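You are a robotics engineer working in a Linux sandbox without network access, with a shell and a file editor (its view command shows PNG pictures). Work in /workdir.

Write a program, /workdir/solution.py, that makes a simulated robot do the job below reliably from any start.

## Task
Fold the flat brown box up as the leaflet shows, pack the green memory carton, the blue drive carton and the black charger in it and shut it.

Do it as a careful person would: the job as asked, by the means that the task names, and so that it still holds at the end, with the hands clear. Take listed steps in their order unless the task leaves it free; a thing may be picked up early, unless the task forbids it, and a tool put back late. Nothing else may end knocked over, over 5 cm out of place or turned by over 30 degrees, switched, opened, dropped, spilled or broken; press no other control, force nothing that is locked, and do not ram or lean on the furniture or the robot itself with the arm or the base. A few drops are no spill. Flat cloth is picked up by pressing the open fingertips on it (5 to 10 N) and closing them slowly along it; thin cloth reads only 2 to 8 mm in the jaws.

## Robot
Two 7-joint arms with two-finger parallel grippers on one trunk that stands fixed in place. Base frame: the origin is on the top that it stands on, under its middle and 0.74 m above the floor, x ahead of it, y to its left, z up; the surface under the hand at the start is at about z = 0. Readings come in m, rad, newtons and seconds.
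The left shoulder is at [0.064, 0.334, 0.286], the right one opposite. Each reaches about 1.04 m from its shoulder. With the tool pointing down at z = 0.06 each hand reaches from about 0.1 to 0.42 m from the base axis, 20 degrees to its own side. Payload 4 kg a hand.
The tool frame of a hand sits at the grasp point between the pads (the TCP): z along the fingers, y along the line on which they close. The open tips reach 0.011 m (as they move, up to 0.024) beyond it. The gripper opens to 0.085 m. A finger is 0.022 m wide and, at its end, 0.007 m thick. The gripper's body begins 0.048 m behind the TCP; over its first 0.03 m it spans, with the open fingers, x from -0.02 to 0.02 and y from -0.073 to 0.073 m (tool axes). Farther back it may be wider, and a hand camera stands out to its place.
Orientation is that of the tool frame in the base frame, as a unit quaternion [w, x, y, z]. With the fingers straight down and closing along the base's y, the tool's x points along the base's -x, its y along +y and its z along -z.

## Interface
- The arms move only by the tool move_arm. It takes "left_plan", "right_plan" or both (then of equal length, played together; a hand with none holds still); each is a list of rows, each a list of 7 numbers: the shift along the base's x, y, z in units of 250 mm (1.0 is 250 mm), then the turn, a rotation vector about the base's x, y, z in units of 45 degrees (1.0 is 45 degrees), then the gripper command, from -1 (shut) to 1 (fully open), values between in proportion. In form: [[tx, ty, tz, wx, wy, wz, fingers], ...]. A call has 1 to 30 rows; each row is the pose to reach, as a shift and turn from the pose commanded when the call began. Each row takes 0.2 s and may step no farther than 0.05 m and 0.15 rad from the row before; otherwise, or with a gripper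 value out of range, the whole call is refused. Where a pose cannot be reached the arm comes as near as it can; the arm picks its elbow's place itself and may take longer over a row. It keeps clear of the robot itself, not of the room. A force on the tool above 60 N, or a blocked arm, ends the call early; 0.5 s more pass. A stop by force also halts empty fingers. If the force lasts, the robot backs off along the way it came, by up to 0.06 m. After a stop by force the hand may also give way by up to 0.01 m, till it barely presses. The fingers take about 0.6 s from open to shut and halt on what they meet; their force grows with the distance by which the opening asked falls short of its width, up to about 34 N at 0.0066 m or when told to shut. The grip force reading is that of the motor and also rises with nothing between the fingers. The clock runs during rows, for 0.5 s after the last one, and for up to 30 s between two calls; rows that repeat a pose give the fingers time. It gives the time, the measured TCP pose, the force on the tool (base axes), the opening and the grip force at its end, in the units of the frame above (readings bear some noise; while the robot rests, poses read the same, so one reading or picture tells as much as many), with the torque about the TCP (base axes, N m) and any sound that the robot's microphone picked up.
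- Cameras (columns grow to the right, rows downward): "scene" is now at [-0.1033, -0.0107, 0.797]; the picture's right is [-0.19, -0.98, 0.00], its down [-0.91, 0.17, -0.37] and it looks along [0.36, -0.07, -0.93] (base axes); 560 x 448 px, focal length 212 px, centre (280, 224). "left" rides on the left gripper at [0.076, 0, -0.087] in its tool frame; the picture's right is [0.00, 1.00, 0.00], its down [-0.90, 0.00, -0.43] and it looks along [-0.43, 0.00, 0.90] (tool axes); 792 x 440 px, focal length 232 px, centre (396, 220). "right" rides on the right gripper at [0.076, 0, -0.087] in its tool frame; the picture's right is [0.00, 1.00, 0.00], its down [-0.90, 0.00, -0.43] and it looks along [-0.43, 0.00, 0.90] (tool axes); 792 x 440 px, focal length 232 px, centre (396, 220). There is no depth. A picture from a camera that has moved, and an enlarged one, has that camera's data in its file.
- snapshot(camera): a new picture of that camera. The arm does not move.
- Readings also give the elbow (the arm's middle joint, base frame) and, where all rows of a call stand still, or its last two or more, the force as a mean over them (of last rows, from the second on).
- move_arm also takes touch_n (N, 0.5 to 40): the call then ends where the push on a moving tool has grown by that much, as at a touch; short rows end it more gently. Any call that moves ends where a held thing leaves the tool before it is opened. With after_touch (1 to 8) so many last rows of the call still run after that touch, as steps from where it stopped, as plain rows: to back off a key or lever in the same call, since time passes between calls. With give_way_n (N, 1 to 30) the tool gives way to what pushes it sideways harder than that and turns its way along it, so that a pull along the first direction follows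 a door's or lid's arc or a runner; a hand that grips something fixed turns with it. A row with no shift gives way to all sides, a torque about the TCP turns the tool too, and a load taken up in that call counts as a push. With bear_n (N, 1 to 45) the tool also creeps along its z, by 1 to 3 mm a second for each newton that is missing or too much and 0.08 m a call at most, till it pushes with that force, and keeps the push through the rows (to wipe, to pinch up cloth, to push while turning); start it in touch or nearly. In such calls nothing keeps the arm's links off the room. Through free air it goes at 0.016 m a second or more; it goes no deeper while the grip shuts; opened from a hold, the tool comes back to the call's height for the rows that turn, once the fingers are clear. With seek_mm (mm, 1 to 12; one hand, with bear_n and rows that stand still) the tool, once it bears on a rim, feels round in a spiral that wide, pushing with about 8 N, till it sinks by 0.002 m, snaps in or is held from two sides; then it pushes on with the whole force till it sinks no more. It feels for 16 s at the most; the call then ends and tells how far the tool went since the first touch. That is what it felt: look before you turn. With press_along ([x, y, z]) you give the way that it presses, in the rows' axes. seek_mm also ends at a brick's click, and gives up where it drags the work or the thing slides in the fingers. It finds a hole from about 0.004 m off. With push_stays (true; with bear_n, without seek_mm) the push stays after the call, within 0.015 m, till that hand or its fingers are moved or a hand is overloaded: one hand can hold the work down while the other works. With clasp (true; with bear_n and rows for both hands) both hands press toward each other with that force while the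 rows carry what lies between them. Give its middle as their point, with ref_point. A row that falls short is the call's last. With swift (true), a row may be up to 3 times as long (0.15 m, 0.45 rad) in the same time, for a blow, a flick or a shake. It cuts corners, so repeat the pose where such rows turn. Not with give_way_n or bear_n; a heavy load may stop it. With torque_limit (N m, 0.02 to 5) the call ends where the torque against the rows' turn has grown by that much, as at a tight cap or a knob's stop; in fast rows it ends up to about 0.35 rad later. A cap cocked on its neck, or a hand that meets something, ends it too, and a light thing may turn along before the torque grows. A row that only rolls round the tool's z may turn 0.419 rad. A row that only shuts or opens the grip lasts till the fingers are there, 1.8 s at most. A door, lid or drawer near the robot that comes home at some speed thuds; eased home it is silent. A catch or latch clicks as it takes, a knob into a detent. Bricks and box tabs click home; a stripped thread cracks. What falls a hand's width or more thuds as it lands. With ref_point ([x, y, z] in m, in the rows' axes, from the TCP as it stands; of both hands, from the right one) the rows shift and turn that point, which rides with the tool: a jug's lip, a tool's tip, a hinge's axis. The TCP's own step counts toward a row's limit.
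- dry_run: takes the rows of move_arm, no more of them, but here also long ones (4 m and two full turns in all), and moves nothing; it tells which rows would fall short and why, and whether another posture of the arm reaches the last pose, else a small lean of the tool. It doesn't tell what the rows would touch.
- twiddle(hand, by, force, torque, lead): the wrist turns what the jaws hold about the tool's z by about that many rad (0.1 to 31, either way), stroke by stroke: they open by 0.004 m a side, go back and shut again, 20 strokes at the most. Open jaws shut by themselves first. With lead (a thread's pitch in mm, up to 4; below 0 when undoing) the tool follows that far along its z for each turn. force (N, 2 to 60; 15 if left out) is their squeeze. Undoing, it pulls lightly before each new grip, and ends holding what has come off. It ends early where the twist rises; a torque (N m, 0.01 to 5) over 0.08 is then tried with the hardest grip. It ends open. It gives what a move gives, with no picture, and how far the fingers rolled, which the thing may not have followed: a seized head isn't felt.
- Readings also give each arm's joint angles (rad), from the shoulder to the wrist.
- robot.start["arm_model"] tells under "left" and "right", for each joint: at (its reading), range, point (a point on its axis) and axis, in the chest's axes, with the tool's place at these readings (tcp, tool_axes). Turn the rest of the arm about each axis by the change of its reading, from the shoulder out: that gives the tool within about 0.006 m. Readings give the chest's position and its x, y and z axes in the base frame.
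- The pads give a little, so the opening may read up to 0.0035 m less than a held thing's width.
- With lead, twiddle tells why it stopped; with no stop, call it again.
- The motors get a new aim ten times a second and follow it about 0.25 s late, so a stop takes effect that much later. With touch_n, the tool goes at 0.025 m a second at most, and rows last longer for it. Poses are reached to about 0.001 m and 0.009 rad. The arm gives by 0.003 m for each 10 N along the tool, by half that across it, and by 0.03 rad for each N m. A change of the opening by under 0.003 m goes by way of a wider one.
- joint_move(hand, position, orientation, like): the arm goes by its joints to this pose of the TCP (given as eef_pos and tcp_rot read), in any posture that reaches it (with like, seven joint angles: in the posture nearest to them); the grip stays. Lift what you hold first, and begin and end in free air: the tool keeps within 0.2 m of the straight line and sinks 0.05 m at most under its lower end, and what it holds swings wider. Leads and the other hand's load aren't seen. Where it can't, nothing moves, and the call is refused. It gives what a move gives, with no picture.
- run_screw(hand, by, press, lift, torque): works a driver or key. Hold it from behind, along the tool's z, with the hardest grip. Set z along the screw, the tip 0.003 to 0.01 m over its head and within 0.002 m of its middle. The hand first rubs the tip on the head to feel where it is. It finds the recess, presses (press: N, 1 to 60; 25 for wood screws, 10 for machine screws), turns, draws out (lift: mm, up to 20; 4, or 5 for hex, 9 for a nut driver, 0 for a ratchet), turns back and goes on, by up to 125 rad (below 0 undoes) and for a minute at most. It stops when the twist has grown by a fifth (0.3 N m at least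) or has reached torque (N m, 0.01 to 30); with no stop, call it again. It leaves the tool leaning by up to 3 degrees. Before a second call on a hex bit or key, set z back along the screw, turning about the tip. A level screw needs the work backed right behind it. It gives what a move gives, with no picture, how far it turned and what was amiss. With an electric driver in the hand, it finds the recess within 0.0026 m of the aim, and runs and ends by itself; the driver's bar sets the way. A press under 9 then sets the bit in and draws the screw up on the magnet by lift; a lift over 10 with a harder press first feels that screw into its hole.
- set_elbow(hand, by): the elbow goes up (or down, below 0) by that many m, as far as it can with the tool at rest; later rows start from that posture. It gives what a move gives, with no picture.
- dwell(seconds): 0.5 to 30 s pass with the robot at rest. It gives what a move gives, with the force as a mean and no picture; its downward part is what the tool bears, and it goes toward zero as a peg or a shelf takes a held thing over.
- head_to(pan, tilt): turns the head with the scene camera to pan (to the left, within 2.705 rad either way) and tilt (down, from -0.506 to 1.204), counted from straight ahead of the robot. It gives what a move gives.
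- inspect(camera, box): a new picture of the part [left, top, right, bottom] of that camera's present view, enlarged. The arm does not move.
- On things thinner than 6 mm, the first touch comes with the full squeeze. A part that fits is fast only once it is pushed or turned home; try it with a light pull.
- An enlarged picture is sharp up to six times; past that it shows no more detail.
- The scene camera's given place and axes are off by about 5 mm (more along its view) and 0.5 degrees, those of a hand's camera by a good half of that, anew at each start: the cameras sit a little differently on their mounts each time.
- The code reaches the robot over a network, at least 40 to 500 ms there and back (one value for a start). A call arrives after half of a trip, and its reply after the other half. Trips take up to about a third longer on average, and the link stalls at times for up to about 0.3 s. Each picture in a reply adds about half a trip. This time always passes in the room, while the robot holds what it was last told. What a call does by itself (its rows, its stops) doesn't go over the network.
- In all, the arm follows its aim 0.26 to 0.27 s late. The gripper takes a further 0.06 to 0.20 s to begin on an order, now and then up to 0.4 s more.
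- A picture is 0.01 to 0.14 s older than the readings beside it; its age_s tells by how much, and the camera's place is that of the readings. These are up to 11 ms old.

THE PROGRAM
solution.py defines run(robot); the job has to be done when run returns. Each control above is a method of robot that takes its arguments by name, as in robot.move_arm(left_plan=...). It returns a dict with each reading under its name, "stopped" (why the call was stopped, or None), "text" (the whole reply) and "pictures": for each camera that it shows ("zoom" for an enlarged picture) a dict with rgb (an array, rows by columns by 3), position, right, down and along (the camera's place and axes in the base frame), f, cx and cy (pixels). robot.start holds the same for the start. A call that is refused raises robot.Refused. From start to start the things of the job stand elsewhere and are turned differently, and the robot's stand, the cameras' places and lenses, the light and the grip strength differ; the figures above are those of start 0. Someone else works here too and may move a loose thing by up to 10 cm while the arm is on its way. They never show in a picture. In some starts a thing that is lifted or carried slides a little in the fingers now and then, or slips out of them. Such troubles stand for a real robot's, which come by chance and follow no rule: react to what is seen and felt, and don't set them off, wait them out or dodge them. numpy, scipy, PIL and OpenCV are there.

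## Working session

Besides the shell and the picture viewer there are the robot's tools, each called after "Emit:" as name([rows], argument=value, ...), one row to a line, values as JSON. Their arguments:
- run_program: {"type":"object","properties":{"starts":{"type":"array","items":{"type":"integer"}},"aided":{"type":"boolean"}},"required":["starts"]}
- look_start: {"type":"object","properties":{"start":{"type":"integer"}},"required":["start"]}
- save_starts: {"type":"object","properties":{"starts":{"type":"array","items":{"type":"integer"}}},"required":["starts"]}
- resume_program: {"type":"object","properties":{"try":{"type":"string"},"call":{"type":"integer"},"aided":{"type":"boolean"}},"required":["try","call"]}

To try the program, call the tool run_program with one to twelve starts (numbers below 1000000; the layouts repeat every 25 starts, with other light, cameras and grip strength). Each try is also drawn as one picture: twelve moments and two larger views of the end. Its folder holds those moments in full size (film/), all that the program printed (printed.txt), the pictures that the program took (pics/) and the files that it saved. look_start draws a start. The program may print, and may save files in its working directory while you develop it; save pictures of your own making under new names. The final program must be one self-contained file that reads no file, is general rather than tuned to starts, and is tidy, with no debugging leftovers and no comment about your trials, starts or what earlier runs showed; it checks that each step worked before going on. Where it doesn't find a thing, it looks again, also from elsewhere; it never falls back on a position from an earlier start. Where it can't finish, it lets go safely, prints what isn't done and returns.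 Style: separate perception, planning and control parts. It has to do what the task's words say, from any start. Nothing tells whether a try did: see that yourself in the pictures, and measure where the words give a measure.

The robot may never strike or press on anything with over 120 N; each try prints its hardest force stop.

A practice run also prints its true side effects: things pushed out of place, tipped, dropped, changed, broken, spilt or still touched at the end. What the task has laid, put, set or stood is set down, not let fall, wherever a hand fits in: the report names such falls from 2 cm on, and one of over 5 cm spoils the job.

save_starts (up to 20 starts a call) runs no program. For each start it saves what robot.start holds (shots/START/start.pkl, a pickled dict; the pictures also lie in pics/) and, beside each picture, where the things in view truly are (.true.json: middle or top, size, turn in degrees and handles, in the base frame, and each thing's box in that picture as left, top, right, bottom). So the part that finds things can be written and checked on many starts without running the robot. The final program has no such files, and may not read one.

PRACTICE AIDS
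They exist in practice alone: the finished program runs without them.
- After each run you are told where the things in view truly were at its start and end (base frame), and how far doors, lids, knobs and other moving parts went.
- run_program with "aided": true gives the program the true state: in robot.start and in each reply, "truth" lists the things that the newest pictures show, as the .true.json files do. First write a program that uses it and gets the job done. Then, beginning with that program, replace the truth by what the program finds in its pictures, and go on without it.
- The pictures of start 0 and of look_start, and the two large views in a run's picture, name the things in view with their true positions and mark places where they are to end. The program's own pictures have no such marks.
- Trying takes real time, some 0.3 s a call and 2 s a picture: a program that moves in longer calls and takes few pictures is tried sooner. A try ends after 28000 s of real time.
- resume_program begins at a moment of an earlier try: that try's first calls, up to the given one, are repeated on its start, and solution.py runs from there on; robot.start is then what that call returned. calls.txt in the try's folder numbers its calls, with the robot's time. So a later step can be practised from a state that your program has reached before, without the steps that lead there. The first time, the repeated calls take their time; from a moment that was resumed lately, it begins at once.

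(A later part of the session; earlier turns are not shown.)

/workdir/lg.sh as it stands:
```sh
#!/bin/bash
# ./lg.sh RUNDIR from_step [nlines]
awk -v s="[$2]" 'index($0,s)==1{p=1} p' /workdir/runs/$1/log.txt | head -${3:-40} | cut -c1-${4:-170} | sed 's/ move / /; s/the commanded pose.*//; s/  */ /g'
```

```bash
cd /workdir && ls runs | grep -E '^06[23]'; ./lg.sh 063_start102 9 110 190
```

```text
062_start102
062_start104
062_start105
062_start106
062_start108
062_start109
062_start20
062_start3
063_start102
063_start110
063_start111
063_start112
063_start113
063_start114
063_start115
063_start116
063_start117
063_start118
[9] #172 t347 r332 raise the front wall
173 slide_by_pinch:1567 l[238,105,104] F[0,0,0] g40.0 | [0.237, 0.001] 90.0 
176 slide_by_pinch:1569 l[240,107,49] F[0,1,0] g40.0 | [0.237, 0.001] 90.0 
177 slide_by_pinch:1571 l[240,107,49] F[1,0,0] g3.0 | [0.237, 0.005] 90.0 rs=90
178 slide_by_pinch:1572 l[344,-40,49] F[0,-1,0] g3.0 | [0.242, -0.037] 0.0 
179 slide_by_pinch:1573 l[344,-40,49] F[0,-1,0] g40.2 | [0.242, -0.037] 0.0 rs=81
180 slide_by_pinch:1574 l[343,-39,108] F[0,0,0] g40.2 | [0.242, -0.037] 0.0 
181 look:1367 l[361,270,210] F[-1,1,0] g0.1 | [0.242, -0.037] 0.0 
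 #184 look (243,-37,0.1) err 0.8,-0.4,0.1 ls 77/75 rs 73/81 rfe 87/66
185 hold:1610 l[281,2,43] F[0,0,0] g0.1 | [0.242, -0.037] 0.0 
186 hold:1610 l[282,2,29] F[0,0,1] g0.1 stopped in row 7 (left hand): the force on the tool changed by as much | [0.242, -0.037] 0.0 
187 hold:1610 l[282,2,29] F[0,2,14] g0.1 | [0.242, -0.037] 0.0 
190 wedge:1616 r[250,-220,29] F[0,0,0] g0.1 | [0.242, -0.037] 0.0 
191 wedge:1617 r[250,-217,24] F[-1,0,-1] g0.1 | [0.242, -0.037] 0.0 
192 dwel wedge:1618 l[282,1,28] F[-1,4,34] g0.1 r[250,-217,24] F[1,0,0] g0.1 | [0.242, -0.037] 0.0 
193 wedge:1621 r[250,-209,24] F[2,-16,2] g0.1 | [0.242, -0.037] 0.0 
194 dwel wedge:1622 l[282,2,28] F[-1,5,35] g0.1 r[249,-208,24] F[1,-15,2] g0.1 | [0.242, -0.036] 0.0 
195 raise_front:1695 r[249,-176,68] F[-2,-8,10] g0.1 | [0.242, -0.036] -1.0 iw=55 wt=20
196 dwel raise_front:1697 l[282,2,28] F[-1,6,34] g0.1 r[249,-176,68] F[0,-6,10] g0.1 | [0.242, -0.036] -1.0 iw=57 wt=19
197 raise_front:1698 r[251,-220,97] F[0,0,1] g0.1 | [0.242, -0.036] -1.0 iw=28 wt=8
198 raise_front:1704 r[249,-222,99] F[0,0,0] g43.5 | [0.242, -0.036] -1.0 
199 raise_front:1705 r[247,-224,37] F[0,-1,-1] g43.5 | [0.242, -0.036] -1.0 
200 raise_front:1706 r[248,-181,38] F[0,1,0] g43.5 | [0.242, -0.036] -1.0 
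201 raise_front:1708 r[247,-181,38] F[1,1,0] g6.4 | [0.242, -0.036] -1.0 iw=37 wt=12 fw=3
202 raise_front:1709 r[250,-96,98] F[3,-6,-7] g3.8 | [0.242, -0.037] 0.0 lfe=93 iw=2 wt=3 fw=91 rfe=93 rs=75
203 dwel raise_front:1710 l[282,1,29] F[-2,4,36] g0.1 r[250,-96,98] F[3,-4,-7] g3.8 | [0.242, -0.037] 0.0 lfe=97 iw=-0 rfe=96
204 raise_front:1711 r[249,-151,84] F[-2,4,-8] g5.1 | [0.242, -0.038] 0.0 lfe=87 iw=6 fw=55 rfe=83 rbe=85
205 raise_front:1712 r[250,-151,84] F[0,0,0] g30.0 | [0.242, -0.038] 0.0 iw=10 wt=5 fw=52
206 raise_front:1713 r[262,-174,126] F[0,1,0] g30.0 | [0.242, -0.038] 0.0 
207 raise_front:1714 l[281,1,75] F[0,0,0] g0.1 | [0.242, -0.037] 0.0 
208 look:1367 l[360,272,211] F[-1,1,0] g0.1 r[359,-272,210] F[0,0,-1] g0.2 | [0.242, -0.037] 0.0 
 #211 look (243,-37,-0.3) err 0.6,-0.2,-0.3 fw 49/52 wt 15/5 iw 7/10
212 dwel l[360,271,211] F[0,0,-1] g0.1 r[359,-272,210] F[-1,0,1] g0.2 | [0.242, -0.037] 0.0 
[10] #212 t429 r401 roll the inner wall over and latch it
213 hold:1610 l[281,2,41] F[0,0,0] g0.1 | [0.242, -0.037] 0.0 <51.5 5.3 9.8 tab -116.8,85.3> ff20
214 hold:1610 l[282,0,29] F[0,0,2] g0.1 stopped in row 6 (left hand): the force on the tool changed by as much | [0.242, -0.037] 0.0 <51.4 5.3 9.9 tab -116.9,85.2> ff20
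215 hold:1610 l[282,0,28] F[-1,2,14] g0.1 | [0.242, -0.037] 0.0 <51.4 5.3 9.9 tab -116.9,85.2> ff15
218 bend_inner_wall:1726 r[248,-199,84] F[1,0,0] g0.2 | [0.242, -0.037] 0.0 <51.4 5.3 9.9 tab -116.9,85.2> ff20
219 bend_inner_wall:1727 r[250,-141,92] F[-1,0,0] g0.2 | [0.242, -0.037] 0.0 <66.1 8.9 17.2 tab -84.8,95.9> ff20
220 bend_inner_wall:1729 r[250,-91,76] F[-3,7,32] g0.2 | [0.242, -0.037] 0.0 lfe=104 ls=81 rfe=95 rs=80 <91.2 22.7 73.7 tab -16.8,47.2> ff20
221 dwel bend_inner_wall:1730 l[282,0,28] F[-1,4,35] g0.1 r[250,-94,73] F[-2,2,22] g0.2 | [0.242, -0.038] 0.0 lfe=90 rfe=90 rs=82 <88.7 22.4 95.8 tab -23.7,32.5> ff20
222 bend_inner_wall:1731 r[248,-190,120] F[1,0,0] g0.2 | [0.242, -0.038] 0.0 lfe=87 rfe=83 <52.9 9.7 52.2 tab -77.6,85.9> ff20
223 roll_inner_wall:1736 r[246,-181,60] F[0,0,1] g40.1 | [0.242, -0.038] 0.0 <52.9 9.7 52.2 tab -77.6,85.9> ff0
224 roll_inner_wall:1741 r[251,-87,59] F[0,-6,10] g43.1 | [0.242, -0.038] 0.0 lfe=93 ls=82 rfe=93 <90.9 17.3 98.4 tab -22.2,32.9> ff6
225 roll_inner_wall:1741 r[248,-83,36] F[-5,-4,21] g53.5 | [0.242, -0.038] 0.0 lfe=90 ls=84 rfe=90 rs=84 <89.9 25.6 111.2 tab -31.7,19.6> ff15
226 squeeze_front:1753 r[248,-85,36] F[-4,1,17] g48.3 | [0.242, -0.038] 0.0 <89.3 30.0 113.9 tab -35.8,16.0> ff16
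227 squeeze_front:1753 r[250,-89,37] F[-1,-6,8] g39.7 | [0.242, -0.038] 0.0 ls=86 rs=86 <89.5 37.9 116.3 tab -42.0,11.0> ff12
228 squeeze_front:1753 r[250,-94,38] F[0,-6,7] g24.0 | [0.242, -0.038] 0.0 <90.5 37.9 120.7 tab -45.1,9.2> ff6
229 squeeze_front:1753 r[250,-93,37] F[1,-5,0] g24.0 | [0.242, -0.038] 0.0 <90.5 34.7 121.8 tab -43.9,10.1> ff5
230 squeeze_front:1753 r[250,-96,37] F[1,-2,0] g18.1 | [0.242, -0.038] 0.0 <90.5 40.5 123.9 tab -49.3,7.6> ff11
231 squeeze_front:1755 r[249,-99,38] F[1,-9,-2] g11.7 | [0.242, -0.037] -1.0 <90.6 51.5 123.6 tab -56.9,5.1> ff20
232 squeeze_front:1755 r[249,-100,39] F[1,-5,-4] g9.8 | [0.242, -0.037] -1.0 <90.6 55.4 122.4 tab -58.7,4.6> ff17
233 squeeze_front:1755 r[249,-100,40] F[2,-6,-4] g9.1 | [0.242, -0.037] -1.0 ls=88 rs=88 <90.6 57.6 121.6 tab -59.7,4.3> ff25
234 squeeze_front:1763 r[249,-100,38] F[0,-8,1] g9.1 | [0.242, -0.037] -1.0 <90.6 58.9 120.4 tab -59.7,4.2> ff24
235 squeeze_front:1763 r[249,-100,38] F[-1,-8,1] g9.1 | [0.242, -0.037] -1.0 <90.6 59.2 120.2 tab -59.8,4.2> ff25
236 squeeze_front:1763 r[249,-100,38] F[-1,-8,5] g9.1 | [0.242, -0.037] -1.0 <90.6 59.3 120.0 tab -59.7,4.2> ff25
237 squeeze_front:1763 r[249,-100,37] F[-2,-8,16] g9.1 | [0.242, -0.037] -1.0 <90.6 59.5 119.9 tab -59.8,4.1> ff25
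238 dwel squeeze_front:1764 l[282,0,28] F[-1,4,33] g0.1 r[249,-100,37] F[-1,-9,14] g9.1 | [0.242, -0.037] -1.0 <90.6 59.7 119.7 tab -59.8,4.1> ff25
239 squeeze_front:1765 r[250,-100,38] F[0,1,0] g30.7 | [0.242, -0.037] -1.0 <89.0 49.7 111.1 tab -45.9,8.1> ff1
240 squeeze_front:1766 r[249,-97,92] F[0,0,0] g29.8 | [0.242, -0.037] -1.0 lfe=87 ls=81 rfe=83 rs=81 <53.2 33.0 71.7 tab -51.2,62.2> ff0
241 press_wall_top:1770 r[250,-100,89] F[0,0,1] g0.3 | [0.242, -0.037] -1.0 <53.2 33.0 71.6 tab -51.2,62.3> ff19
242 press_wall_top:1773 r[250,-101,77] F[0,0,5] g0.3 | [0.242, -0.037] -1.0 ls=86 rs=86 <50.7 34.5 83.8 tab -50.3,52.4> ff19
243 press_wall_top:1773 r[250,-101,76] F[0,0,9] g0.3 | [0.242, -0.037] -1.0 lfe=89 rfe=85 <50.9 35.2 84.4 tab -49.9,51.4> ff15
244 press_wall_top:1773 r[250,-101,75] F[-2,2,12] g0.3 | [0.242, -0.037] -1.0 ls=87 <51.0 35.2 85.1 tab -49.7,50.8> ff15
245 press_wall_top:1773 r[250,-100,74] F[-3,3,15] g0.3 | [0.242, -0.037] -1.0 ls=89 rfe=87 rs=89 <51.5 35.7 87.2 tab -49.0,48.6> ff15
246 press_wall_top:1773 r[250,-100,73] F[-2,2,19] g0.3 | [0.242, -0.037] -1.0 <51.7 35.9 87.9 tab -48.7,47.8> ff15
247 press_wall_top:1773 r[250,-100,73] F[-2,1,24] g0.3 | [0.242, -0.037] -1.0 <51.7 36.0 88.0 tab -48.7,47.6> ff15
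248 press_wall_top:1773 r[250,-100,73] F[-2,2,26] g0.3 | [0.242, -0.037] -1.0 <51.8 36.0 88.0 tab -48.6,47.6> ff15
249 press_wall_top:1773 r[250,-100,73] F[-3,1,33] g0.3 | [0.242, -0.037] -1.0 <51.8 36.0 88.0 tab -48.6,47.6> ff15
250 press_wall_top:1774 r[250,-102,101] F[0,0,1] g0.3 | [0.242, -0.037] -1.0 lfe=87 ls=81 rfe=83 rs=81 <51.4 33.0 71.7 tab -53.1,62.7> ff19
251 latch_front:1786 l[282,0,77] F[1,0,0] g0.1 | [0.242, -0.037] -1.0 <51.4 33.0 71.6 tab -53.1,62.8> ff20
252 look:1367 l[360,271,210] F[0,0,0] g0.1 r[359,-269,210] F[0,0,0] g0.3 | [0.242, -0.037] -1.0 <51.4 33.0 71.6 tab -53.1,62.8> ff20
 #255 look (243,-37,-0.4) err 1.1,-0.3,0.6 fw 49/51 wt 90/33 iw 90/72
 #258 look (243,-38,-0.4) err 1.1,-0.6,0.6 fw 49/51 wt 51/33 iw 56/72
259 hold:1610 l[281,1,41] F[-1,-1,0] g0.1 | [0.242, -0.037] -1.0 <51.4 33.0 71.6 tab -53.1,62.8> ff20
260 hold:1610 l[282,2,29] F[0,1,2] g0.1 stopped in row 6 (left hand): the force on the tool changed by as much | [0.242, -0.037] -1.0 <51.4 33.0 71.6 tab -53.1,62.8> ff20
261 hold:1610 l[282,2,28] F[-1,2,16] g0.1 | [0.242, -0.037] -1.0 <51.4 33.0 71.6 tab -53.1,62.8> ff14
264 bend_inner_wall:1726 r[247,-198,85] F[0,0,0] g0.3 | [0.242, -0.037] -1.0 <51.4 33.0 71.6 tab -53.1,62.8> ff20
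265 bend_inner_wall:1727 r[249,-143,91] F[0,2,0] g0.3 | [0.242, -0.037] -1.0 <51.4 33.0 71.6 tab -53.1,62.8> ff19
266 bend_inner_wall:1729 r[250,-96,72] F[0,4,22] g0.3 | [0.242, -0.037] -1.0 ls=86 rs=87 <46.6 34.8 85.6 tab -53.6,51.8> ff19
267 dwel bend_inner_wall:1730 l[282,1,28] F[-2,5,34] g0.1 r[250,-96,70] F[1,4,16] g0.3 | [0.242, -0.037] -1.0 lfe=89 ls=89 rfe=86 rs=89 <45.9 35.1 88.2 tab -53.7,49.7> ff19
268 bend_inner_wall:1731 r[249,-193,120] F[0,0,1] g0.3 | [0.242, -0.038] -1.0 lfe=85 ls=81 rfe=83 rs=81 <41.7 27.6 61.3 tab -72.7,73.4> ff19
269 roll_inner_wall:1736 r[247,-181,58] F[-1,0,0] g40.1 | [0.242, -0.038] -1.0 <41.7 27.6 61.3 tab -72.7,73.4> ff0
270 roll_inner_wall:1741 r[248,-87,59] F[-2,-2,10] g41.6 | [0.242, -0.038] -1.0 lfe=93 rfe=93 <90.9 27.9 86.8 tab -20.6,33.1> ff3
271 roll_inner_wall:1741 r[246,-84,40] F[-5,-3,26] g50.3 | [0.242, -0.038] -1.0 lfe=90 ls=84 rfe=90 rs=84 <89.4 32.0 103.9 tab -30.7,20.0> ff18
272 squeeze_front:1753 r[248,-90,38] F[-2,-4,18] g36.5 | [0.242, -0.038] -1.0 ls=86 rs=86 <89.1 44.5 109.5 tab -41.3,10.7> ff13
273 squeeze_front:1753 r[248,-91,36] F[1,-1,0] g30.9 stopped in row 1 (right hand): the held thing left the tool; the comma | [0.242, -0.038] -1.0 <88.9 42.9 104.4 tab -36.8,13.7> ff1
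274 squeeze_front:1753 r[249,-90,36] F[-3,-1,2] g31.0 | [0.242, -0.038] -1.0 <89.0 42.7 103.4 tab -36.0,14.2> ff3
275 squeeze_front:1753 r[250,-94,35] F[-2,2,0] g25.2 | [0.243, -0.038] -1.0 <89.2 42.9 112.6 tab -42.5,10.3> ff9
276 squeeze_front:1753 r[250,-94,36] F[0,-1,-8] g23.8 | [0.243, -0.038] -1.0 <89.3 44.2 113.5 tab -44.0,9.4> ff6
277 squeeze_front:1753 r[250,-99,38] F[-1,0,-3] g15.8 | [0.243, -0.038] -1.0 <90.3 48.2 120.5 tab -52.0,6.2> ff4
278 squeeze_front:1755 r[250,-101,38] F[1,-6,-8] g9.4 | [0.243, -0.038] -1.0 ls=88 rs=88 <90.6 57.4 121.8 tab -59.7,4.4> ff24
279 squeeze_front:1755 r[250,-101,40] F[2,-2,-9] g9.4 | [0.243, -0.038] -1.0 <90.6 58.2 121.1 tab -59.8,4.3> ff24
280 squeeze_front:1755 r[250,-101,42] F[2,-1,-12] g9.4 | [0.243, -0.038] -1.0 bw=2 <90.6 58.4 120.9 tab -59.8,4.3> ff25
281 squeeze_front:1763 r[250,-101,38] F[2,-5,-8] g9.4 | [0.243, -0.038] -1.0 <90.6 59.3 120.1 tab -59.8,4.2> ff25
282 squeeze_front:1763 r[250,-101,38] F[2,-4,-1] g9.4 | [0.243, -0.038] -1.0 <90.6 59.5 119.9 tab -59.8,4.1> ff24
283 squeeze_front:1763 r[250,-101,38] F[-1,-5,7] g9.4 | [0.242, -0.038] -1.0 <90.6 59.6 119.8 tab -59.8,4.1> ff24
284 squeeze_front:1763 r[250,-101,38] F[0,-6,7] g9.4 | [0.242, -0.038] -1.0 <90.6 59.7 119.7 tab -59.8,4.1> ff25
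285 squeeze_front:1763 r[250,-101,38] F[-1,-5,13] g9.4 | [0.243, -0.038] -1.0 <90.6 59.8 119.6 tab -59.8,4.1> ff25
286 squeeze_front:1763 r[250,-101,38] F[0,-7,19] g9.4 | [0.243, -0.038] -1.0 <90.6 59.8 119.6 tab -59.8,4.1> ff25
287 dwel squeeze_front:1764 l[282,1,28] F[0,4,33] g0.1 r[250,-101,38] F[0,-6,21] g9.4 | [0.243, -0.038] -1.0 <90.6 60.0 119.4 tab -59.7,4.1> ff24
288 squeeze_front:1765 r[250,-101,39] F[0,2,2] g30.5 | [0.243, -0.038] -1.0 <88.9 50.5 110.0 tab -45.6,8.2> ff1
289 squeeze_front:1766 r[251,-102,88] F[1,1,0] g30.0 | [0.243, -0.038] -1.0 lfe=87 ls=81 rfe=83 rs=81 <53.2 33.9 72.0 tab -50.7,61.3> ff0
290 press_wall_top:1770 r[250,-100,89] F[1,1,0] g0.0 | [0.243, -0.038] -1.0 <53.2 33.9 71.9 tab -50.8,61.4> ff19
291 press_wall_top:1773 r[249,-100,77] F[0,2,7] g0.0 | [0.243, -0.038] -1.0 lfe=89 ls=86 rs=86 <52.4 35.2 82.7 tab -48.8,52.3> ff15
292 press_wall_top:1773 r[249,-99,75] F[0,2,11] g0.0 | [0.243, -0.038] -1.0 ls=88 rfe=86 rs=88 <53.1 35.9 84.8 tab -47.8,49.8> ff15
293 press_wall_top:1773 r[249,-98,74] F[0,4,13] g0.0 | [0.243, -0.038] -1.0 ls=89 <53.5 36.1 86.4 tab -47.3,48.2> ff15
294 press_wall_top:1773 r[249,-98,73] F[0,3,14] g0.0 | [0.243, -0.038] -1.0 rs=90 <53.7 36.2 87.3 tab -47.1,47.4> ff15
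295 press_wall_top:1773 r[249,-98,73] F[-1,1,21] g0.0 | [0.243, -0.038] -1.0 rfe=88 <53.7 36.2 87.4 tab -47.1,47.3> ff15
296 press_wall_top:1773 r[249,-98,73] F[-2,2,24] g0.0 | [0.243, -0.038] -1.0 <53.7 36.2 87.5 tab -47.1,47.2> ff15
```

```bash
cd /workdir && for r in 062_start104 063_start110; do echo == $r; ./lg.sh $r 9 85 200 | grep -E 'wedge:|raise_front|bend_inner|roll_inner|squeeze|press_wall' | sed -E 's/\| \[[^]]*\] -?[0-9.]+//; s/l\[[^]]*\] F\[[^]]*\] g[0-9.]+ r\[/r[/' | head -48; done
```

```text
== 062_start104
190 wedge:1581 r[248,-221,29] F[0,1,0] g0.3  
191 wedge:1582 r[251,-222,24] F[0,-1,3] g0.3  
192 dwel wedge:1583 r[251,-222,24] F[-1,-1,2] g0.3  
193 wedge:1586 r[251,-213,24] F[5,-13,4] g0.3  
194 dwel wedge:1587 r[251,-212,24] F[3,-12,4] g0.3  
195 raise_front:1660 r[250,-184,68] F[1,-11,13] g0.3  iw=16 wt=50
196 dwel raise_front:1662 r[250,-184,68] F[1,-9,13] g0.3  
197 raise_front:1663 r[250,-225,96] F[1,1,0] g0.3  iw=4 wt=26
198 raise_front:1669 r[248,-227,99] F[0,0,0] g43.8  
199 raise_front:1670 r[247,-227,37] F[-1,0,0] g43.8  
200 raise_front:1671 r[248,-185,37] F[0,0,0] g43.8  
201 raise_front:1673 r[248,-184,38] F[0,5,2] g6.7  iw=13 wt=36
202 raise_front:1674 r[250,-99,97] F[2,-6,-6] g3.5  lfe=95 iw=-6 rfe=93 wt=10 fw=91 rs=74
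203 dwel raise_front:1675 r[250,-99,96] F[1,-5,-6] g3.5  lfe=98 rfe=95
204 raise_front:1676 r[249,-154,84] F[1,5,-9] g5.2  lfe=85 iw=-3 rfe=81 wt=13 fw=54
205 raise_front:1677 r[249,-154,85] F[0,0,1] g30.1  iw=-1 wt=19 fw=52
206 raise_front:1678 r[264,-177,128] F[1,0,0] g30.1  
207 raise_front:1679 l[279,-1,77] F[-1,0,-1] g0.0  
219 bend_inner_wall:1691 r[248,-202,84] F[0,-1,0] g0.1  <51.5 19.0 -1.0 tab -113.1,86.9> ff22
220 bend_inner_wall:1692 r[248,-145,93] F[0,0,0] g0.1  <63.9 25.5 1.0 tab -86.1,95.5> ff22
221 bend_inner_wall:1694 r[248,-99,70] F[0,0,15] g0.1  lfe=99 rfe=98 ls=92 rs=92 <87.8 95.8 8.3 tab -15.8,36.8> ff21
222 dwel bend_inner_wall:1695 r[248,-99,70] F[1,1,13] g0.1  <87.8 96.2 8.3 tab -15.9,36.4> ff22
223 bend_inner_wall:1696 r[246,-194,119] F[-1,-1,0] g0.1  lfe=85 rfe=81 ls=82 rs=80 <52.9 54.8 1.5 tab -76.4,88.0> ff22
224 roll_inner_wall:1701 r[246,-184,59] F[0,0,1] g40.0  <52.9 54.8 1.5 tab -76.4,88.0> ff0
225 roll_inner_wall:1706 r[247,-90,62] F[0,-6,10] g41.9  lfe=100 rfe=100 ls=90 rs=90 <90.9 87.9 14.0 tab -13.5,36.7> ff6
226 roll_inner_wall:1706 r[246,-88,31] F[0,-6,6] g41.7  lfe=90 rfe=90 <90.4 95.7 35.4 tab -24.4,15.4> ff6
227 squeeze_front:1718 r[246,-92,30] F[0,2,2] g34.2 stopped in row 1 (right hand): the held thing left the tool; the comma  <89.7 96.7 48.3 tab -32.9,8.3> ff1
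228 squeeze_front:1718 r[248,-95,31] F[-1,-1,1] g28.9  <89.5 96.3 56.8 tab -38.5,5.1> ff5
229 squeeze_front:1718 r[248,-95,33] F[0,-2,-6] g29.3  <88.8 96.2 56.9 tab -38.5,5.4> ff5
230 squeeze_front:1718 r[248,-98,35] F[1,1,-6] g24.1  <88.6 96.0 62.5 tab -42.5,3.7> ff8
231 squeeze_front:1718 r[248,-98,38] F[1,-2,-5] g23.0  <88.6 96.0 62.5 tab -42.5,3.7> ff6
232 squeeze_front:1718 r[248,-101,38] F[-1,2,-3] g19.1  ls=89 rs=89 <88.5 84.4 79.8 tab -46.8,3.6> ff22
233 squeeze_front:1720 r[248,-103,40] F[0,-3,-4] g13.6  <89.5 71.2 101.8 tab -54.1,3.3> ff20
234 squeeze_front:1720 r[248,-104,41] F[1,-2,-7] g11.1  <89.9 69.6 108.8 tab -58.5,3.1> ff25
235 squeeze_front:1720 r[248,-105,42] F[1,-2,-9] g9.3  <90.0 70.0 110.1 tab -59.8,3.0> ff27
236 squeeze_front:1728 r[248,-105,40] F[1,-5,4] g9.3  <90.0 70.6 109.5 tab -59.8,3.0> ff27
237 squeeze_front:1728 r[248,-105,40] F[1,-5,7] g9.3  <90.0 70.9 109.2 tab -59.8,2.9> ff27
238 squeeze_front:1728 r[248,-105,40] F[2,-6,12] g9.3  <90.0 71.2 109.0 tab -59.8,2.9> ff27
239 squeeze_front:1728 r[248,-105,40] F[0,-6,17] g9.3  <90.0 71.4 108.8 tab -59.8,2.9> ff27
240 dwel squeeze_front:1729 r[248,-105,40] F[0,-7,16] g9.3  <90.1 72.0 108.2 tab -59.8,2.8> ff27
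241 squeeze_front:1730 r[248,-105,40] F[0,0,0] g30.3  <89.6 74.5 104.3 tab -58.6,2.6> ff0
242 squeeze_front:1731 r[248,-104,94] F[0,0,-1] g30.3  <89.6 75.3 103.5 tab -58.6,2.5> ff0
243 press_wall_top:1743 r[248,-104,88] F[0,0,0] g0.0  <89.6 75.7 103.2 tab -58.6,2.4> ff19
244 press_wall_top:1745 r[249,-103,77] F[-1,1,1] g0.0  <89.5 75.9 102.9 tab -58.6,2.4> ff20
245 press_wall_top:1745 r[249,-103,75] F[0,1,3] g0.0  <89.5 78.4 100.5 tab -58.6,2.1> ff17
246 press_wall_top:1745 r[249,-102,74] F[-1,2,11] g0.0 click, click  <89.4 80.7 98.3 tab -58.6,1.8> ff17
247 press_wall_top:1745 r[249,-102,74] F[-2,-1,19] g0.0  <89.8 81.3 97.7 tab -58.6,1.7> ff17
248 press_wall_top:1745 r[249,-101,74] F[-2,-2,26] g0.0  <90.6 85.6 93.4 tab -58.5,1.1> ff17
== 063_start110
190 wedge:1616 r[250,-218,30] F[0,0,0] g0.3  
191 wedge:1617 r[252,-218,24] F[-1,0,4] g0.3  
192 dwel wedge:1618 r[252,-218,24] F[-1,0,5] g0.3  
193 wedge:1621 r[252,-210,24] F[0,-13,5] g0.3  
194 dwel wedge:1622 r[252,-210,24] F[0,-12,4] g0.3  
195 raise_front:1695 r[252,-181,69] F[1,-11,14] g0.3  iw=16 wt=52
196 dwel raise_front:1697 r[252,-180,69] F[1,-11,15] g0.3  
197 raise_front:1698 r[252,-223,96] F[1,0,0] g0.3  iw=4 wt=26
198 raise_front:1704 r[250,-225,98] F[0,0,0] g43.7  
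199 raise_front:1705 r[249,-224,36] F[0,0,1] g43.7  
200 raise_front:1706 r[250,-182,37] F[0,0,-1] g43.7  
201 raise_front:1708 r[250,-180,38] F[0,2,0] g6.6  iw=13 wt=37
202 raise_front:1709 r[252,-97,97] F[3,-5,-7] g3.2  iw=-6 lfe=91 wt=10 fw=90 rfe=92 rs=76 bw=2
203 dwel raise_front:1710 r[252,-97,97] F[1,-4,-7] g3.2  
204 raise_front:1711 r[251,-151,83] F[0,4,-8] g5.4  iw=-3 lfe=86 wt=13 fw=54 rfe=84
205 raise_front:1712 r[250,-150,83] F[0,0,0] g29.9  iw=-1 wt=19 fw=51
206 raise_front:1713 r[264,-174,127] F[-1,-1,0] g29.9  
207 raise_front:1714 l[283,0,77] F[0,-1,1] g0.1  bw=0
218 bend_inner_wall:1726 r[251,-196,84] F[0,0,0] g0.1  <50.8 18.9 -1.1 tab -114.4,86.3> ff18
219 bend_inner_wall:1727 r[248,-145,93] F[1,0,0] g0.1  <62.0 25.9 1.2 tab -88.7,94.8> ff18
220 bend_inner_wall:1729 r[250,-100,72] F[-1,1,15] g0.1  lfe=94 ls=89 rfe=100 rs=90 <88.1 88.7 8.5 tab -14.8,42.9> ff18
221 dwel bend_inner_wall:1730 r[250,-100,72] F[-1,1,13] g0.1  <88.0 91.2 7.7 tab -15.0,41.3> ff18
222 bend_inner_wall:1731 r[248,-196,121] F[0,0,1] g0.1  lfe=86 ls=83 rfe=84 rs=81 <52.1 51.1 2.9 tab -79.8,88.5> ff19
223 roll_inner_wall:1736 r[244,-182,59] F[0,0,-1] g40.0  <52.1 51.0 2.9 tab -79.9,88.6> ff0
224 roll_inner_wall:1741 r[254,-88,63] F[3,-2,5] g41.6  lfe=98 ls=90 rfe=98 rs=90 <90.8 89.6 11.2 tab -13.4,37.5> ff1
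225 roll_inner_wall:1741 r[252,-87,34] F[-1,-4,10] g45.1  lfe=92 rfe=92 <90.6 98.8 49.2 tab -34.9,6.2> ff7
226 squeeze_front:1753 r[252,-90,35] F[-1,0,9] g39.6  <90.5 98.8 56.1 tab -39.8,3.6> ff12
227 squeeze_front:1753 r[254,-94,39] F[2,-8,8] g24.5  lfe=90 rfe=90 <90.5 98.1 56.0 tab -39.2,4.0> ff9
228 squeeze_front:1753 r[253,-95,38] F[2,1,1] g24.4  <89.6 97.2 58.6 tab -40.4,4.0> ff5
229 squeeze_front:1753 r[252,-96,39] F[1,1,-1] g23.2  <89.4 97.0 59.5 tab -41.0,3.8> ff3
230 squeeze_front:1753 r[252,-97,40] F[0,5,-4] g21.2  <88.6 92.2 68.0 tab -43.7,3.6> ff21
231 squeeze_front:1755 r[252,-98,40] F[2,3,-6] g20.4  <88.5 88.8 73.0 tab -44.9,3.6> ff19
232 squeeze_front:1755 r[252,-99,41] F[1,8,-8] g18.7  <88.5 85.0 78.9 tab -46.6,3.6> ff16
233 squeeze_front:1755 r[252,-100,43] F[2,4,-8] g15.9  <88.7 76.4 92.7 tab -50.8,3.5> ff22
234 squeeze_front:1758 r[252,-103,44] F[2,-5,-8] g9.4  ls=88 rs=88 <89.8 73.0 107.2 tab -59.8,2.7> ff20
235 squeeze_front:1763 r[252,-103,41] F[0,-7,6] g9.4  <90.4 73.5 106.7 tab -59.7,2.6> ff20
236 squeeze_front:1763 r[252,-103,41] F[0,-6,10] g9.4  <90.4 73.8 106.5 tab -59.8,2.5> ff20
237 squeeze_front:1763 r[252,-103,41] F[0,-5,15] g9.4  <90.3 74.0 106.3 tab -59.8,2.5> ff20
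238 squeeze_front:1763 r[252,-103,41] F[0,-6,19] g9.4  <90.3 74.8 105.5 tab -59.8,2.4> ff20
239 dwel squeeze_front:1764 r[252,-103,41] F[-1,-5,19] g9.4  <90.3 77.0 103.4 tab -59.8,2.2> ff20
240 squeeze_front:1765 r[252,-103,41] F[0,0,0] g29.8  <89.5 78.0 100.9 tab -58.6,2.2> ff0
241 squeeze_front:1766 r[250,-102,95] F[0,0,1] g29.8  <89.5 78.2 100.7 tab -58.6,2.1> ff0
242 press_wall_top:1770 r[252,-102,89] F[0,0,1] g0.0  <89.5 78.3 100.6 tab -58.6,2.1> ff19
243 press_wall_top:1773 r[252,-101,74] F[0,0,4] g0.0 click, click  <89.5 80.5 98.4 tab -58.5,1.8> ff13
244 press_wall_top:1773 r[252,-101,74] F[0,0,11] g0.0  <89.5 80.5 98.4 tab -58.5,1.8> ff13
245 press_wall_top:1773 r[252,-101,74] F[-2,-1,14] g0.0  <89.5 80.5 98.4 tab -58.5,1.8> ff12
246 press_wall_top:1773 r[252,-100,74] F[-2,-1,21] g0.0  <89.9 82.7 96.4 tab -58.6,1.5> ff13
247 press_wall_top:1773 r[252,-100,74] F[-2,-2,24] g0.0  <90.6 84.9 94.1 tab -58.5,1.2> ff13
```

```bash
cd /workdir && for r in runs/062_* runs/063_*; do echo -n "$(basename $r): "; awk 'index($0,"[10]")==1{p=1} p' $r/log.txt | grep -E 'hold:|bend_inner|roll_inner' | head -11 | grep -oE '<[^>]*tab' | sed 's/ tab//; s/<//' | awk '{printf "%s/%s ", int($2),int($3)} END{print ""}'; done
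```

```text
062_start102: 
062_start104: 19/-1 19/-1 19/-1 19/-1 25/1 95/8 96/8 54/1 54/1 87/14 95/35 
062_start105: 7/5 7/5 7/5 7/5 11/11 79/32 83/30 45/13 45/13 54/49 87/42 
062_start106: 18/-1 18/-1 18/-1 18/-1 25/1 93/8 94/7 53/1 53/1 88/12 99/45 
062_start108: 18/-1 18/-1 18/-1 18/-1 25/1 95/8 96/8 54/1 54/1 92/12 98/49 
062_start109: 18/-1 18/-1 18/-1 18/-1 25/1 93/8 93/7 53/1 53/1 95/10 99/49 
062_start20: 19/-1 19/-1 19/-1 19/-1 26/1 88/8 91/7 50/1 50/1 87/12 99/46 
062_start3: 19/-1 19/-1 19/-1 19/-1 26/1 87/7 89/6 50/1 50/1 92/12 98/33 
063_start102: 5/9 5/9 5/9 5/9 8/17 22/73 22/95 9/52 9/52 17/98 25/111 
063_start110: 18/-1 18/-1 18/-1 18/-1 25/1 88/8 91/7 51/2 51/2 89/11 98/49 
063_start111: 11/2 11/2 11/2 11/2 16/6 89/19 95/17 53/6 53/6 84/22 97/21 
063_start112: 
063_start113: 19/-1 19/-1 19/-1 19/-1 26/1 95/8 96/8 54/1 54/1 88/12 99/46 
063_start114: 4/10 4/10 4/10 4/10 7/17 20/76 36/84 16/47 16/47 27/87 33/107 
063_start115: 19/-1 19/-1 19/-1 19/-1 26/1 95/8 96/9 54/1 54/1 94/12 99/49 
063_start116: 4/10 4/10 4/10 4/10 7/17 21/74 21/89 9/47 9/47 18/90 26/109 
063_start117: 
063_start118: 18/-1 18/-1 18/-1 18/-1 25/1 91/9 93/8 52/1 52/1 95/13 42/31 
```

```bash
cd /workdir && for r in runs/060_* runs/062_* runs/063_*; do echo -n "$(basename $r): "; awk 'index($0,"[9]")==1{p=1} index($0,"[10]")==1{p=0} p' $r/log.txt | grep -E 'dwel wedge|raise_front' | head -6 | sed -E 's/l\[[^]]*\] F\[[^]]*\] g[0-9.]+ r\[/r[/; s/^[0-9]+ //; s/(dwel|move) [a-z_]+:[0-9]+ //; s/g[0-9.]+//; s/  +/ /g' | awk '{gsub(/\| \[[0-9.]+, /,""); print}' | head -4 | tr '\n' ';' | sed -E 's/r\[[0-9]+,/[/g; s/\] -?[0-9]+\.0//g' | cut -c1-220; echo; done
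```

```text
060_start1: [2,28] F[-1,-6,364 ;[2,28] F[-1,-7,364 ;[2,28] F[-1,-7,374 ;[2,28] F[-1,-6,364 ;

060_start20: [-1,28] F[-3,-6,3338 ;[-1,28] F[-2,-6,3538 ;l[249,181,69] F[1,11,1338 wt=53 iw=15;[-1,28] F[-2,-6,3538 ;

060_start3: [-218,25] F[0,0,038 ;[-210,25] F[1,-9,038 ;[-179,70] F[0,-11,1538 iw=16 wt=53;[-179,70] F[0,-10,1537 ;

060_start7: [-221,25] F[0,0,04 ;[-212,25] F[2,-7,14 ;[-182,69] F[1,-11,154 iw=16 wt=53;[-182,69] F[0,-10,154 ;

062_start102: 
062_start104: [-222,24] F[-1,-1,241 ;[-212,24] F[3,-12,44 ;[-184,68] F[1,-11,134 iw=16 wt=50;[-184,68] F[1,-9,134 ;

062_start105: [0,28] F[0,-4,3441 ;[0,28] F[-1,-6,3341 ;l[247,182,68] F[-1,8,104 iw=46 wt=26;[0,28] F[-1,-7,354 iw=48;

062_start106: [-218,24] F[0,-2,238 ;[-210,24] F[2,-15,438 ;[-180,69] F[0,-12,1637 iw=16 wt=51;[-180,69] F[-1,-11,1737 ;

062_start108: [1,28] F[-2,-5,3741 ;[0,28] F[-1,-6,354 ;l[249,181,69] F[-2,11,1639 wt=52 iw=18;[0,28] F[-2,-8,3639 ;

062_start109: [-221,24] F[1,2,34 ;[-212,24] F[1,-13,439 ;[-183,68] F[0,-13,1738 iw=16 wt=50;[-183,68] F[0,-12,1738 ;

062_start20: [6,28] F[-3,-7,3444 ;[6,28] F[-4,-6,3444 ;l[249,188,68] F[0,11,1544 wt=52 iw=15;[5,28] F[-3,-7,3444 ;

062_start3: [-224,24] F[0,0,442 ;[-214,24] F[1,-11,542 ;[-186,68] F[0,-8,1141 iw=15 wt=52;[-185,68] F[0,-9,1241 ;

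063_start102: [-217,24] F[1,0,037 ;[-208,24] F[1,-15,236 ;[-176,68] F[-2,-8,1036 iw=55 wt=20;[-176,68] F[0,-6,1036 iw=57 wt=19;

063_start110: [-218,24] F[-1,0,538 ;[-210,24] F[0,-12,438 ;[-181,69] F[1,-11,1437 iw=16 wt=52;[-180,69] F[1,-11,1537 ;

063_start111: [-2,28] F[1,-7,3539 ;[-2,28] F[-1,-6,3439 ;l[252,182,68] F[-3,12,1738 wt=35 iw=34;[-2,28] F[0,-7,3438 wt=33 iw=37;

063_start112: 
063_start113: [-222,24] F[1,1,241 ;[-213,24] F[1,-12,241 ;[-183,69] F[0,-9,124 iw=16 wt=52;[-183,69] F[0,-9,134 ;

063_start114: [-219,24] F[-1,1,239 ;[-210,24] F[0,-16,339 ;[-178,68] F[-2,-7,1138 iw=59 wt=17;[-178,68] F[-2,-6,1138 iw=61 wt=16;

063_start115: [-219,24] F[0,-1,038 ;[-210,25] F[0,-11,238 ;[-182,69] F[-1,-9,938 iw=16 wt=50;[-182,69] F[0,-8,938 ;

063_start116: [-220,24] F[0,1,539 ;[-212,24] F[2,-13,539 ;[-182,67] F[-1,-8,1139 iw=57 wt=16;[-181,67] F[-1,-7,1139 ;

063_start117: 
063_start118: [3,28] F[-2,-6,3442 ;[3,28] F[-2,-6,3542 ;l[251,186,68] F[-2,9,1141 wt=50 iw=16;[3,28] F[-2,-7,3641 ;
```

```bash
cd /workdir && cat runs/063_start118/printed.txt | head; ./lg.sh 063_start118 10 60 220 | sed -E 's/stopped in row/STOP/' | cut -c1-170
```

```text
fold up the left side: the left hand did not find the card where it meant to hold it
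roll the inner wall over and latch it: the box does not look as it should
roll the inner wall over and latch it: the box does not look as it should
roll the inner wall over and latch it: the box does not look as it should
roll the inner wall over and latch it: the box does not look as it should
FAILED at 10
[10] #239 t486 r485 roll the inner wall over and latch it
240 hold:1610 r[282,3,44] F[1,0,0] g0.0 | [0.243, 0.043] -179.0 <51.3 18.1 -1.1 tab -114.3,86.4> ff28
241 hold:1610 r[282,3,29] F[0,0,1] g0.0 STOP 7 (right hand): the force on the tool changed by as muc | [0.243, 0.043] -179.0 <51.2 18.1 -1.1 tab -114.5,86.3> ff28
242 hold:1610 r[282,4,29] F[-1,-4,15] g0.0 | [0.243, 0.043] -179.0 <51.0 18.1 -1.1 tab -114.7,86.2> ff25
245 bend_inner_wall:1726 l[244,206,84] F[1,0,0] g0.0 | [0.243, 0.044] -179.0 <51.0 18.1 -1.1 tab -114.7,86.2> ff29
246 bend_inner_wall:1727 l[251,144,93] F[0,2,0] g0.0 | [0.243, 0.044] -179.0 <66.7 25.0 1.2 tab -81.8,96.3> ff28
247 bend_inner_wall:1729 l[251,98,70] F[1,-2,10] g0.0 | [0.243, 0.044] -179.0 ls=91 rs=90 lfe=103 rfe=98 <87.7 91.1 9.7 tab -15.4,40.1> ff28
248 dwel bend_inner_wall:1730 l[251,98,70] F[1,-1,10] g0.0 r[282,4,28] F[-2,-6,36] g0.0 | [0.243, 0.044] -179.0 <87.5 93.4 8.6 tab -15.7,39.0> ff28
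249 bend_inner_wall:1731 l[248,194,119] F[0,0,0] g0.0 | [0.243, 0.044] -179.0 ls=81 rs=83 lfe=88 rfe=83 <52.7 52.5 1.5 tab -78.7,88.6> ff28
250 roll_inner_wall:1736 l[245,182,60] F[0,0,1] g40.1 | [0.243, 0.044] -179.0 <52.7 52.5 1.5 tab -78.7,88.6> ff0
251 roll_inner_wall:1741 l[251,93,58] F[1,7,10] g41.5 | [0.243, 0.044] -179.0 ls=92 rs=92 lfe=98 rfe=98 <90.8 95.3 13.2 tab -15.1,30.8> ff5
252 roll_inner_wall:1741 l[251,91,30] F[1,4,3] g51.6 STOP 7 (left hand): the held thing left the tool; the comman | [0.243, 0.044] -179.0 ls=81 rs=84 lfe=89 rfe=89 <85.5 
253 roll_inner_wall:1741 l[251,92,31] F[4,8,2] g52.3 | [0.243, 0.044] -179.0 lfe=93 rfe=91 <89.4 37.2 30.7 tab -20.0,70.3> ff20
254 squeeze_front:1753 l[250,94,31] F[1,4,2] g52.3 | [0.243, 0.044] -179.0 lfe=90 rfe=89 <86.9 38.9 30.4 tab -22.4,71.1> ff18
255 squeeze_front:1753 l[250,94,35] F[2,4,-4] g50.8 | [0.243, 0.044] -179.0 lfe=92 <88.6 36.8 26.2 tab -22.8,74.5> ff17
256 squeeze_front:1753 l[250,97,35] F[3,2,-3] g50.4 | [0.243, 0.044] -179.0 lfe=88 <85.0 39.4 26.3 tab -26.0,75.1> ff17
257 squeeze_front:1753 l[250,98,38] F[2,3,-4] g48.5 | [0.243, 0.044] -179.0 <84.2 38.1 24.8 tab -28.4,77.7> ff13
258 squeeze_front:1753 l[250,102,40] F[2,2,0] g46.3 | [0.243, 0.044] -179.0 <79.9 39.6 24.3 tab -33.6,79.6> ff13
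259 squeeze_front:1755 l[250,103,42] F[3,3,3] g43.5 | [0.243, 0.044] -179.0 <80.1 36.7 23.3 tab -35.5,82.1> ff18
260 squeeze_front:1755 l[250,105,45] F[3,2,2] g41.7 | [0.243, 0.044] -179.0 <79.4 34.2 23.4 tab -38.1,84.0> ff12
261 squeeze_front:1755 l[250,105,47] F[1,4,4] g38.4 | [0.243, 0.044] -179.0 <80.7 30.4 21.6 tab -39.8,86.8> ff16
262 squeeze_front:1758 l[250,105,50] F[1,5,13] g21.0 | [0.243, 0.044] -179.0 <88.9 9.2 13.3 tab -49.4,96.8> ff25
263 squeeze_front:1758 l[250,108,52] F[-2,10,16] g5.1 | [0.243, 0.044] -179.0 rs=82 lfe=106 rfe=114 <92.7 -8.8 12.9 tab -59.6,99.7> ff16
264 dwel squeeze_front:1764 l[250,108,52] F[0,12,17] g4.4 r[282,4,28] F[-1,-4,35] g0.0 | [0.243, 0.043] -179.0 <92.7 -8.8 12.4 tab -60.0,99.7> ff25
265 squeeze_front:1765 l[250,110,52] F[0,1,0] g30.1 | [0.243, 0.043] -179.0 lfe=88 rfe=86 <73.4 9.9 15.1 tab -73.4,97.7> ff0
266 squeeze_front:1766 l[250,104,105] F[0,1,0] g30.1 | [0.243, 0.043] -179.0 <70.5 16.1 18.1 tab -70.2,96.0> ff0
267 press_wall_top:1770 l[250,107,94] F[1,5,14] g13.2 | [0.243, 0.044] -179.0 rfe=84 <64.0 40.7 23.1 tab -56.1,85.6> ff35
268 press_wall_top:1773 l[250,109,74] F[2,16,19] g16.6 | [0.243, 0.043] -179.0 <42.4 92.3 15.2 tab -54.9,60.3> ff34
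269 press_wall_top:1773 l[249,110,73] F[4,16,19] g16.6 | [0.243, 0.043] -179.0 <39.9 95.2 15.2 tab -56.0,58.5> ff35
270 press_wall_top:1773 l[249,110,70] F[4,15,17] g17.5 | [0.243, 0.043] -179.0 ls=83 rs=85 lfe=93 rfe=88 <38.1 100.6 14.6 tab -55.4,54.9> ff35
271 press_wall_top:1773 l[250,109,68] F[4,15,18] g17.5 | [0.243, 0.043] -179.0 ls=86 rs=89 lfe=97 rfe=92 <36.4 105.7 14.6 tab -54.8,51.0> ff34
272 press_wall_top:1773 l[250,109,67] F[5,15,21] g17.5 | [0.243, 0.043] -179.0 <36.2 106.4 14.6 tab -54.7,50.5> ff35
273 press_wall_top:1773 l[250,109,67] F[4,17,25] g17.5 | [0.243, 0.043] -179.0 <36.1 106.4 14.6 tab -54.8,50.5> ff35
274 press_wall_top:1773 l[250,109,67] F[3,17,32] g17.5 | [0.243, 0.043] -179.0 <36.0 106.5 14.6 tab -54.9,50.4> ff35
275 press_wall_top:1774 l[250,104,97] F[4,3,4] g8.4 | [0.243, 0.043] -179.0 ls=81 rs=83 lfe=88 rfe=84 <59.3 60.2 11.8 tab -55.5,81.3> ff35
276 latch_front:1786 r[283,3,74] F[0,0,0] g0.0 | [0.238, 0.0] 179.0 <33.9 47.1 12.7 tab -102.1,79.9> ff28
277 look:1367 l[356,270,210] F[0,0,0] g3.2 r[359,-271,210] F[-1,1,-1] g0.0 | [0.376, 0.172] 178.0 <38.6 37.3 12.6 tab -104.7,82.8> ff30
```

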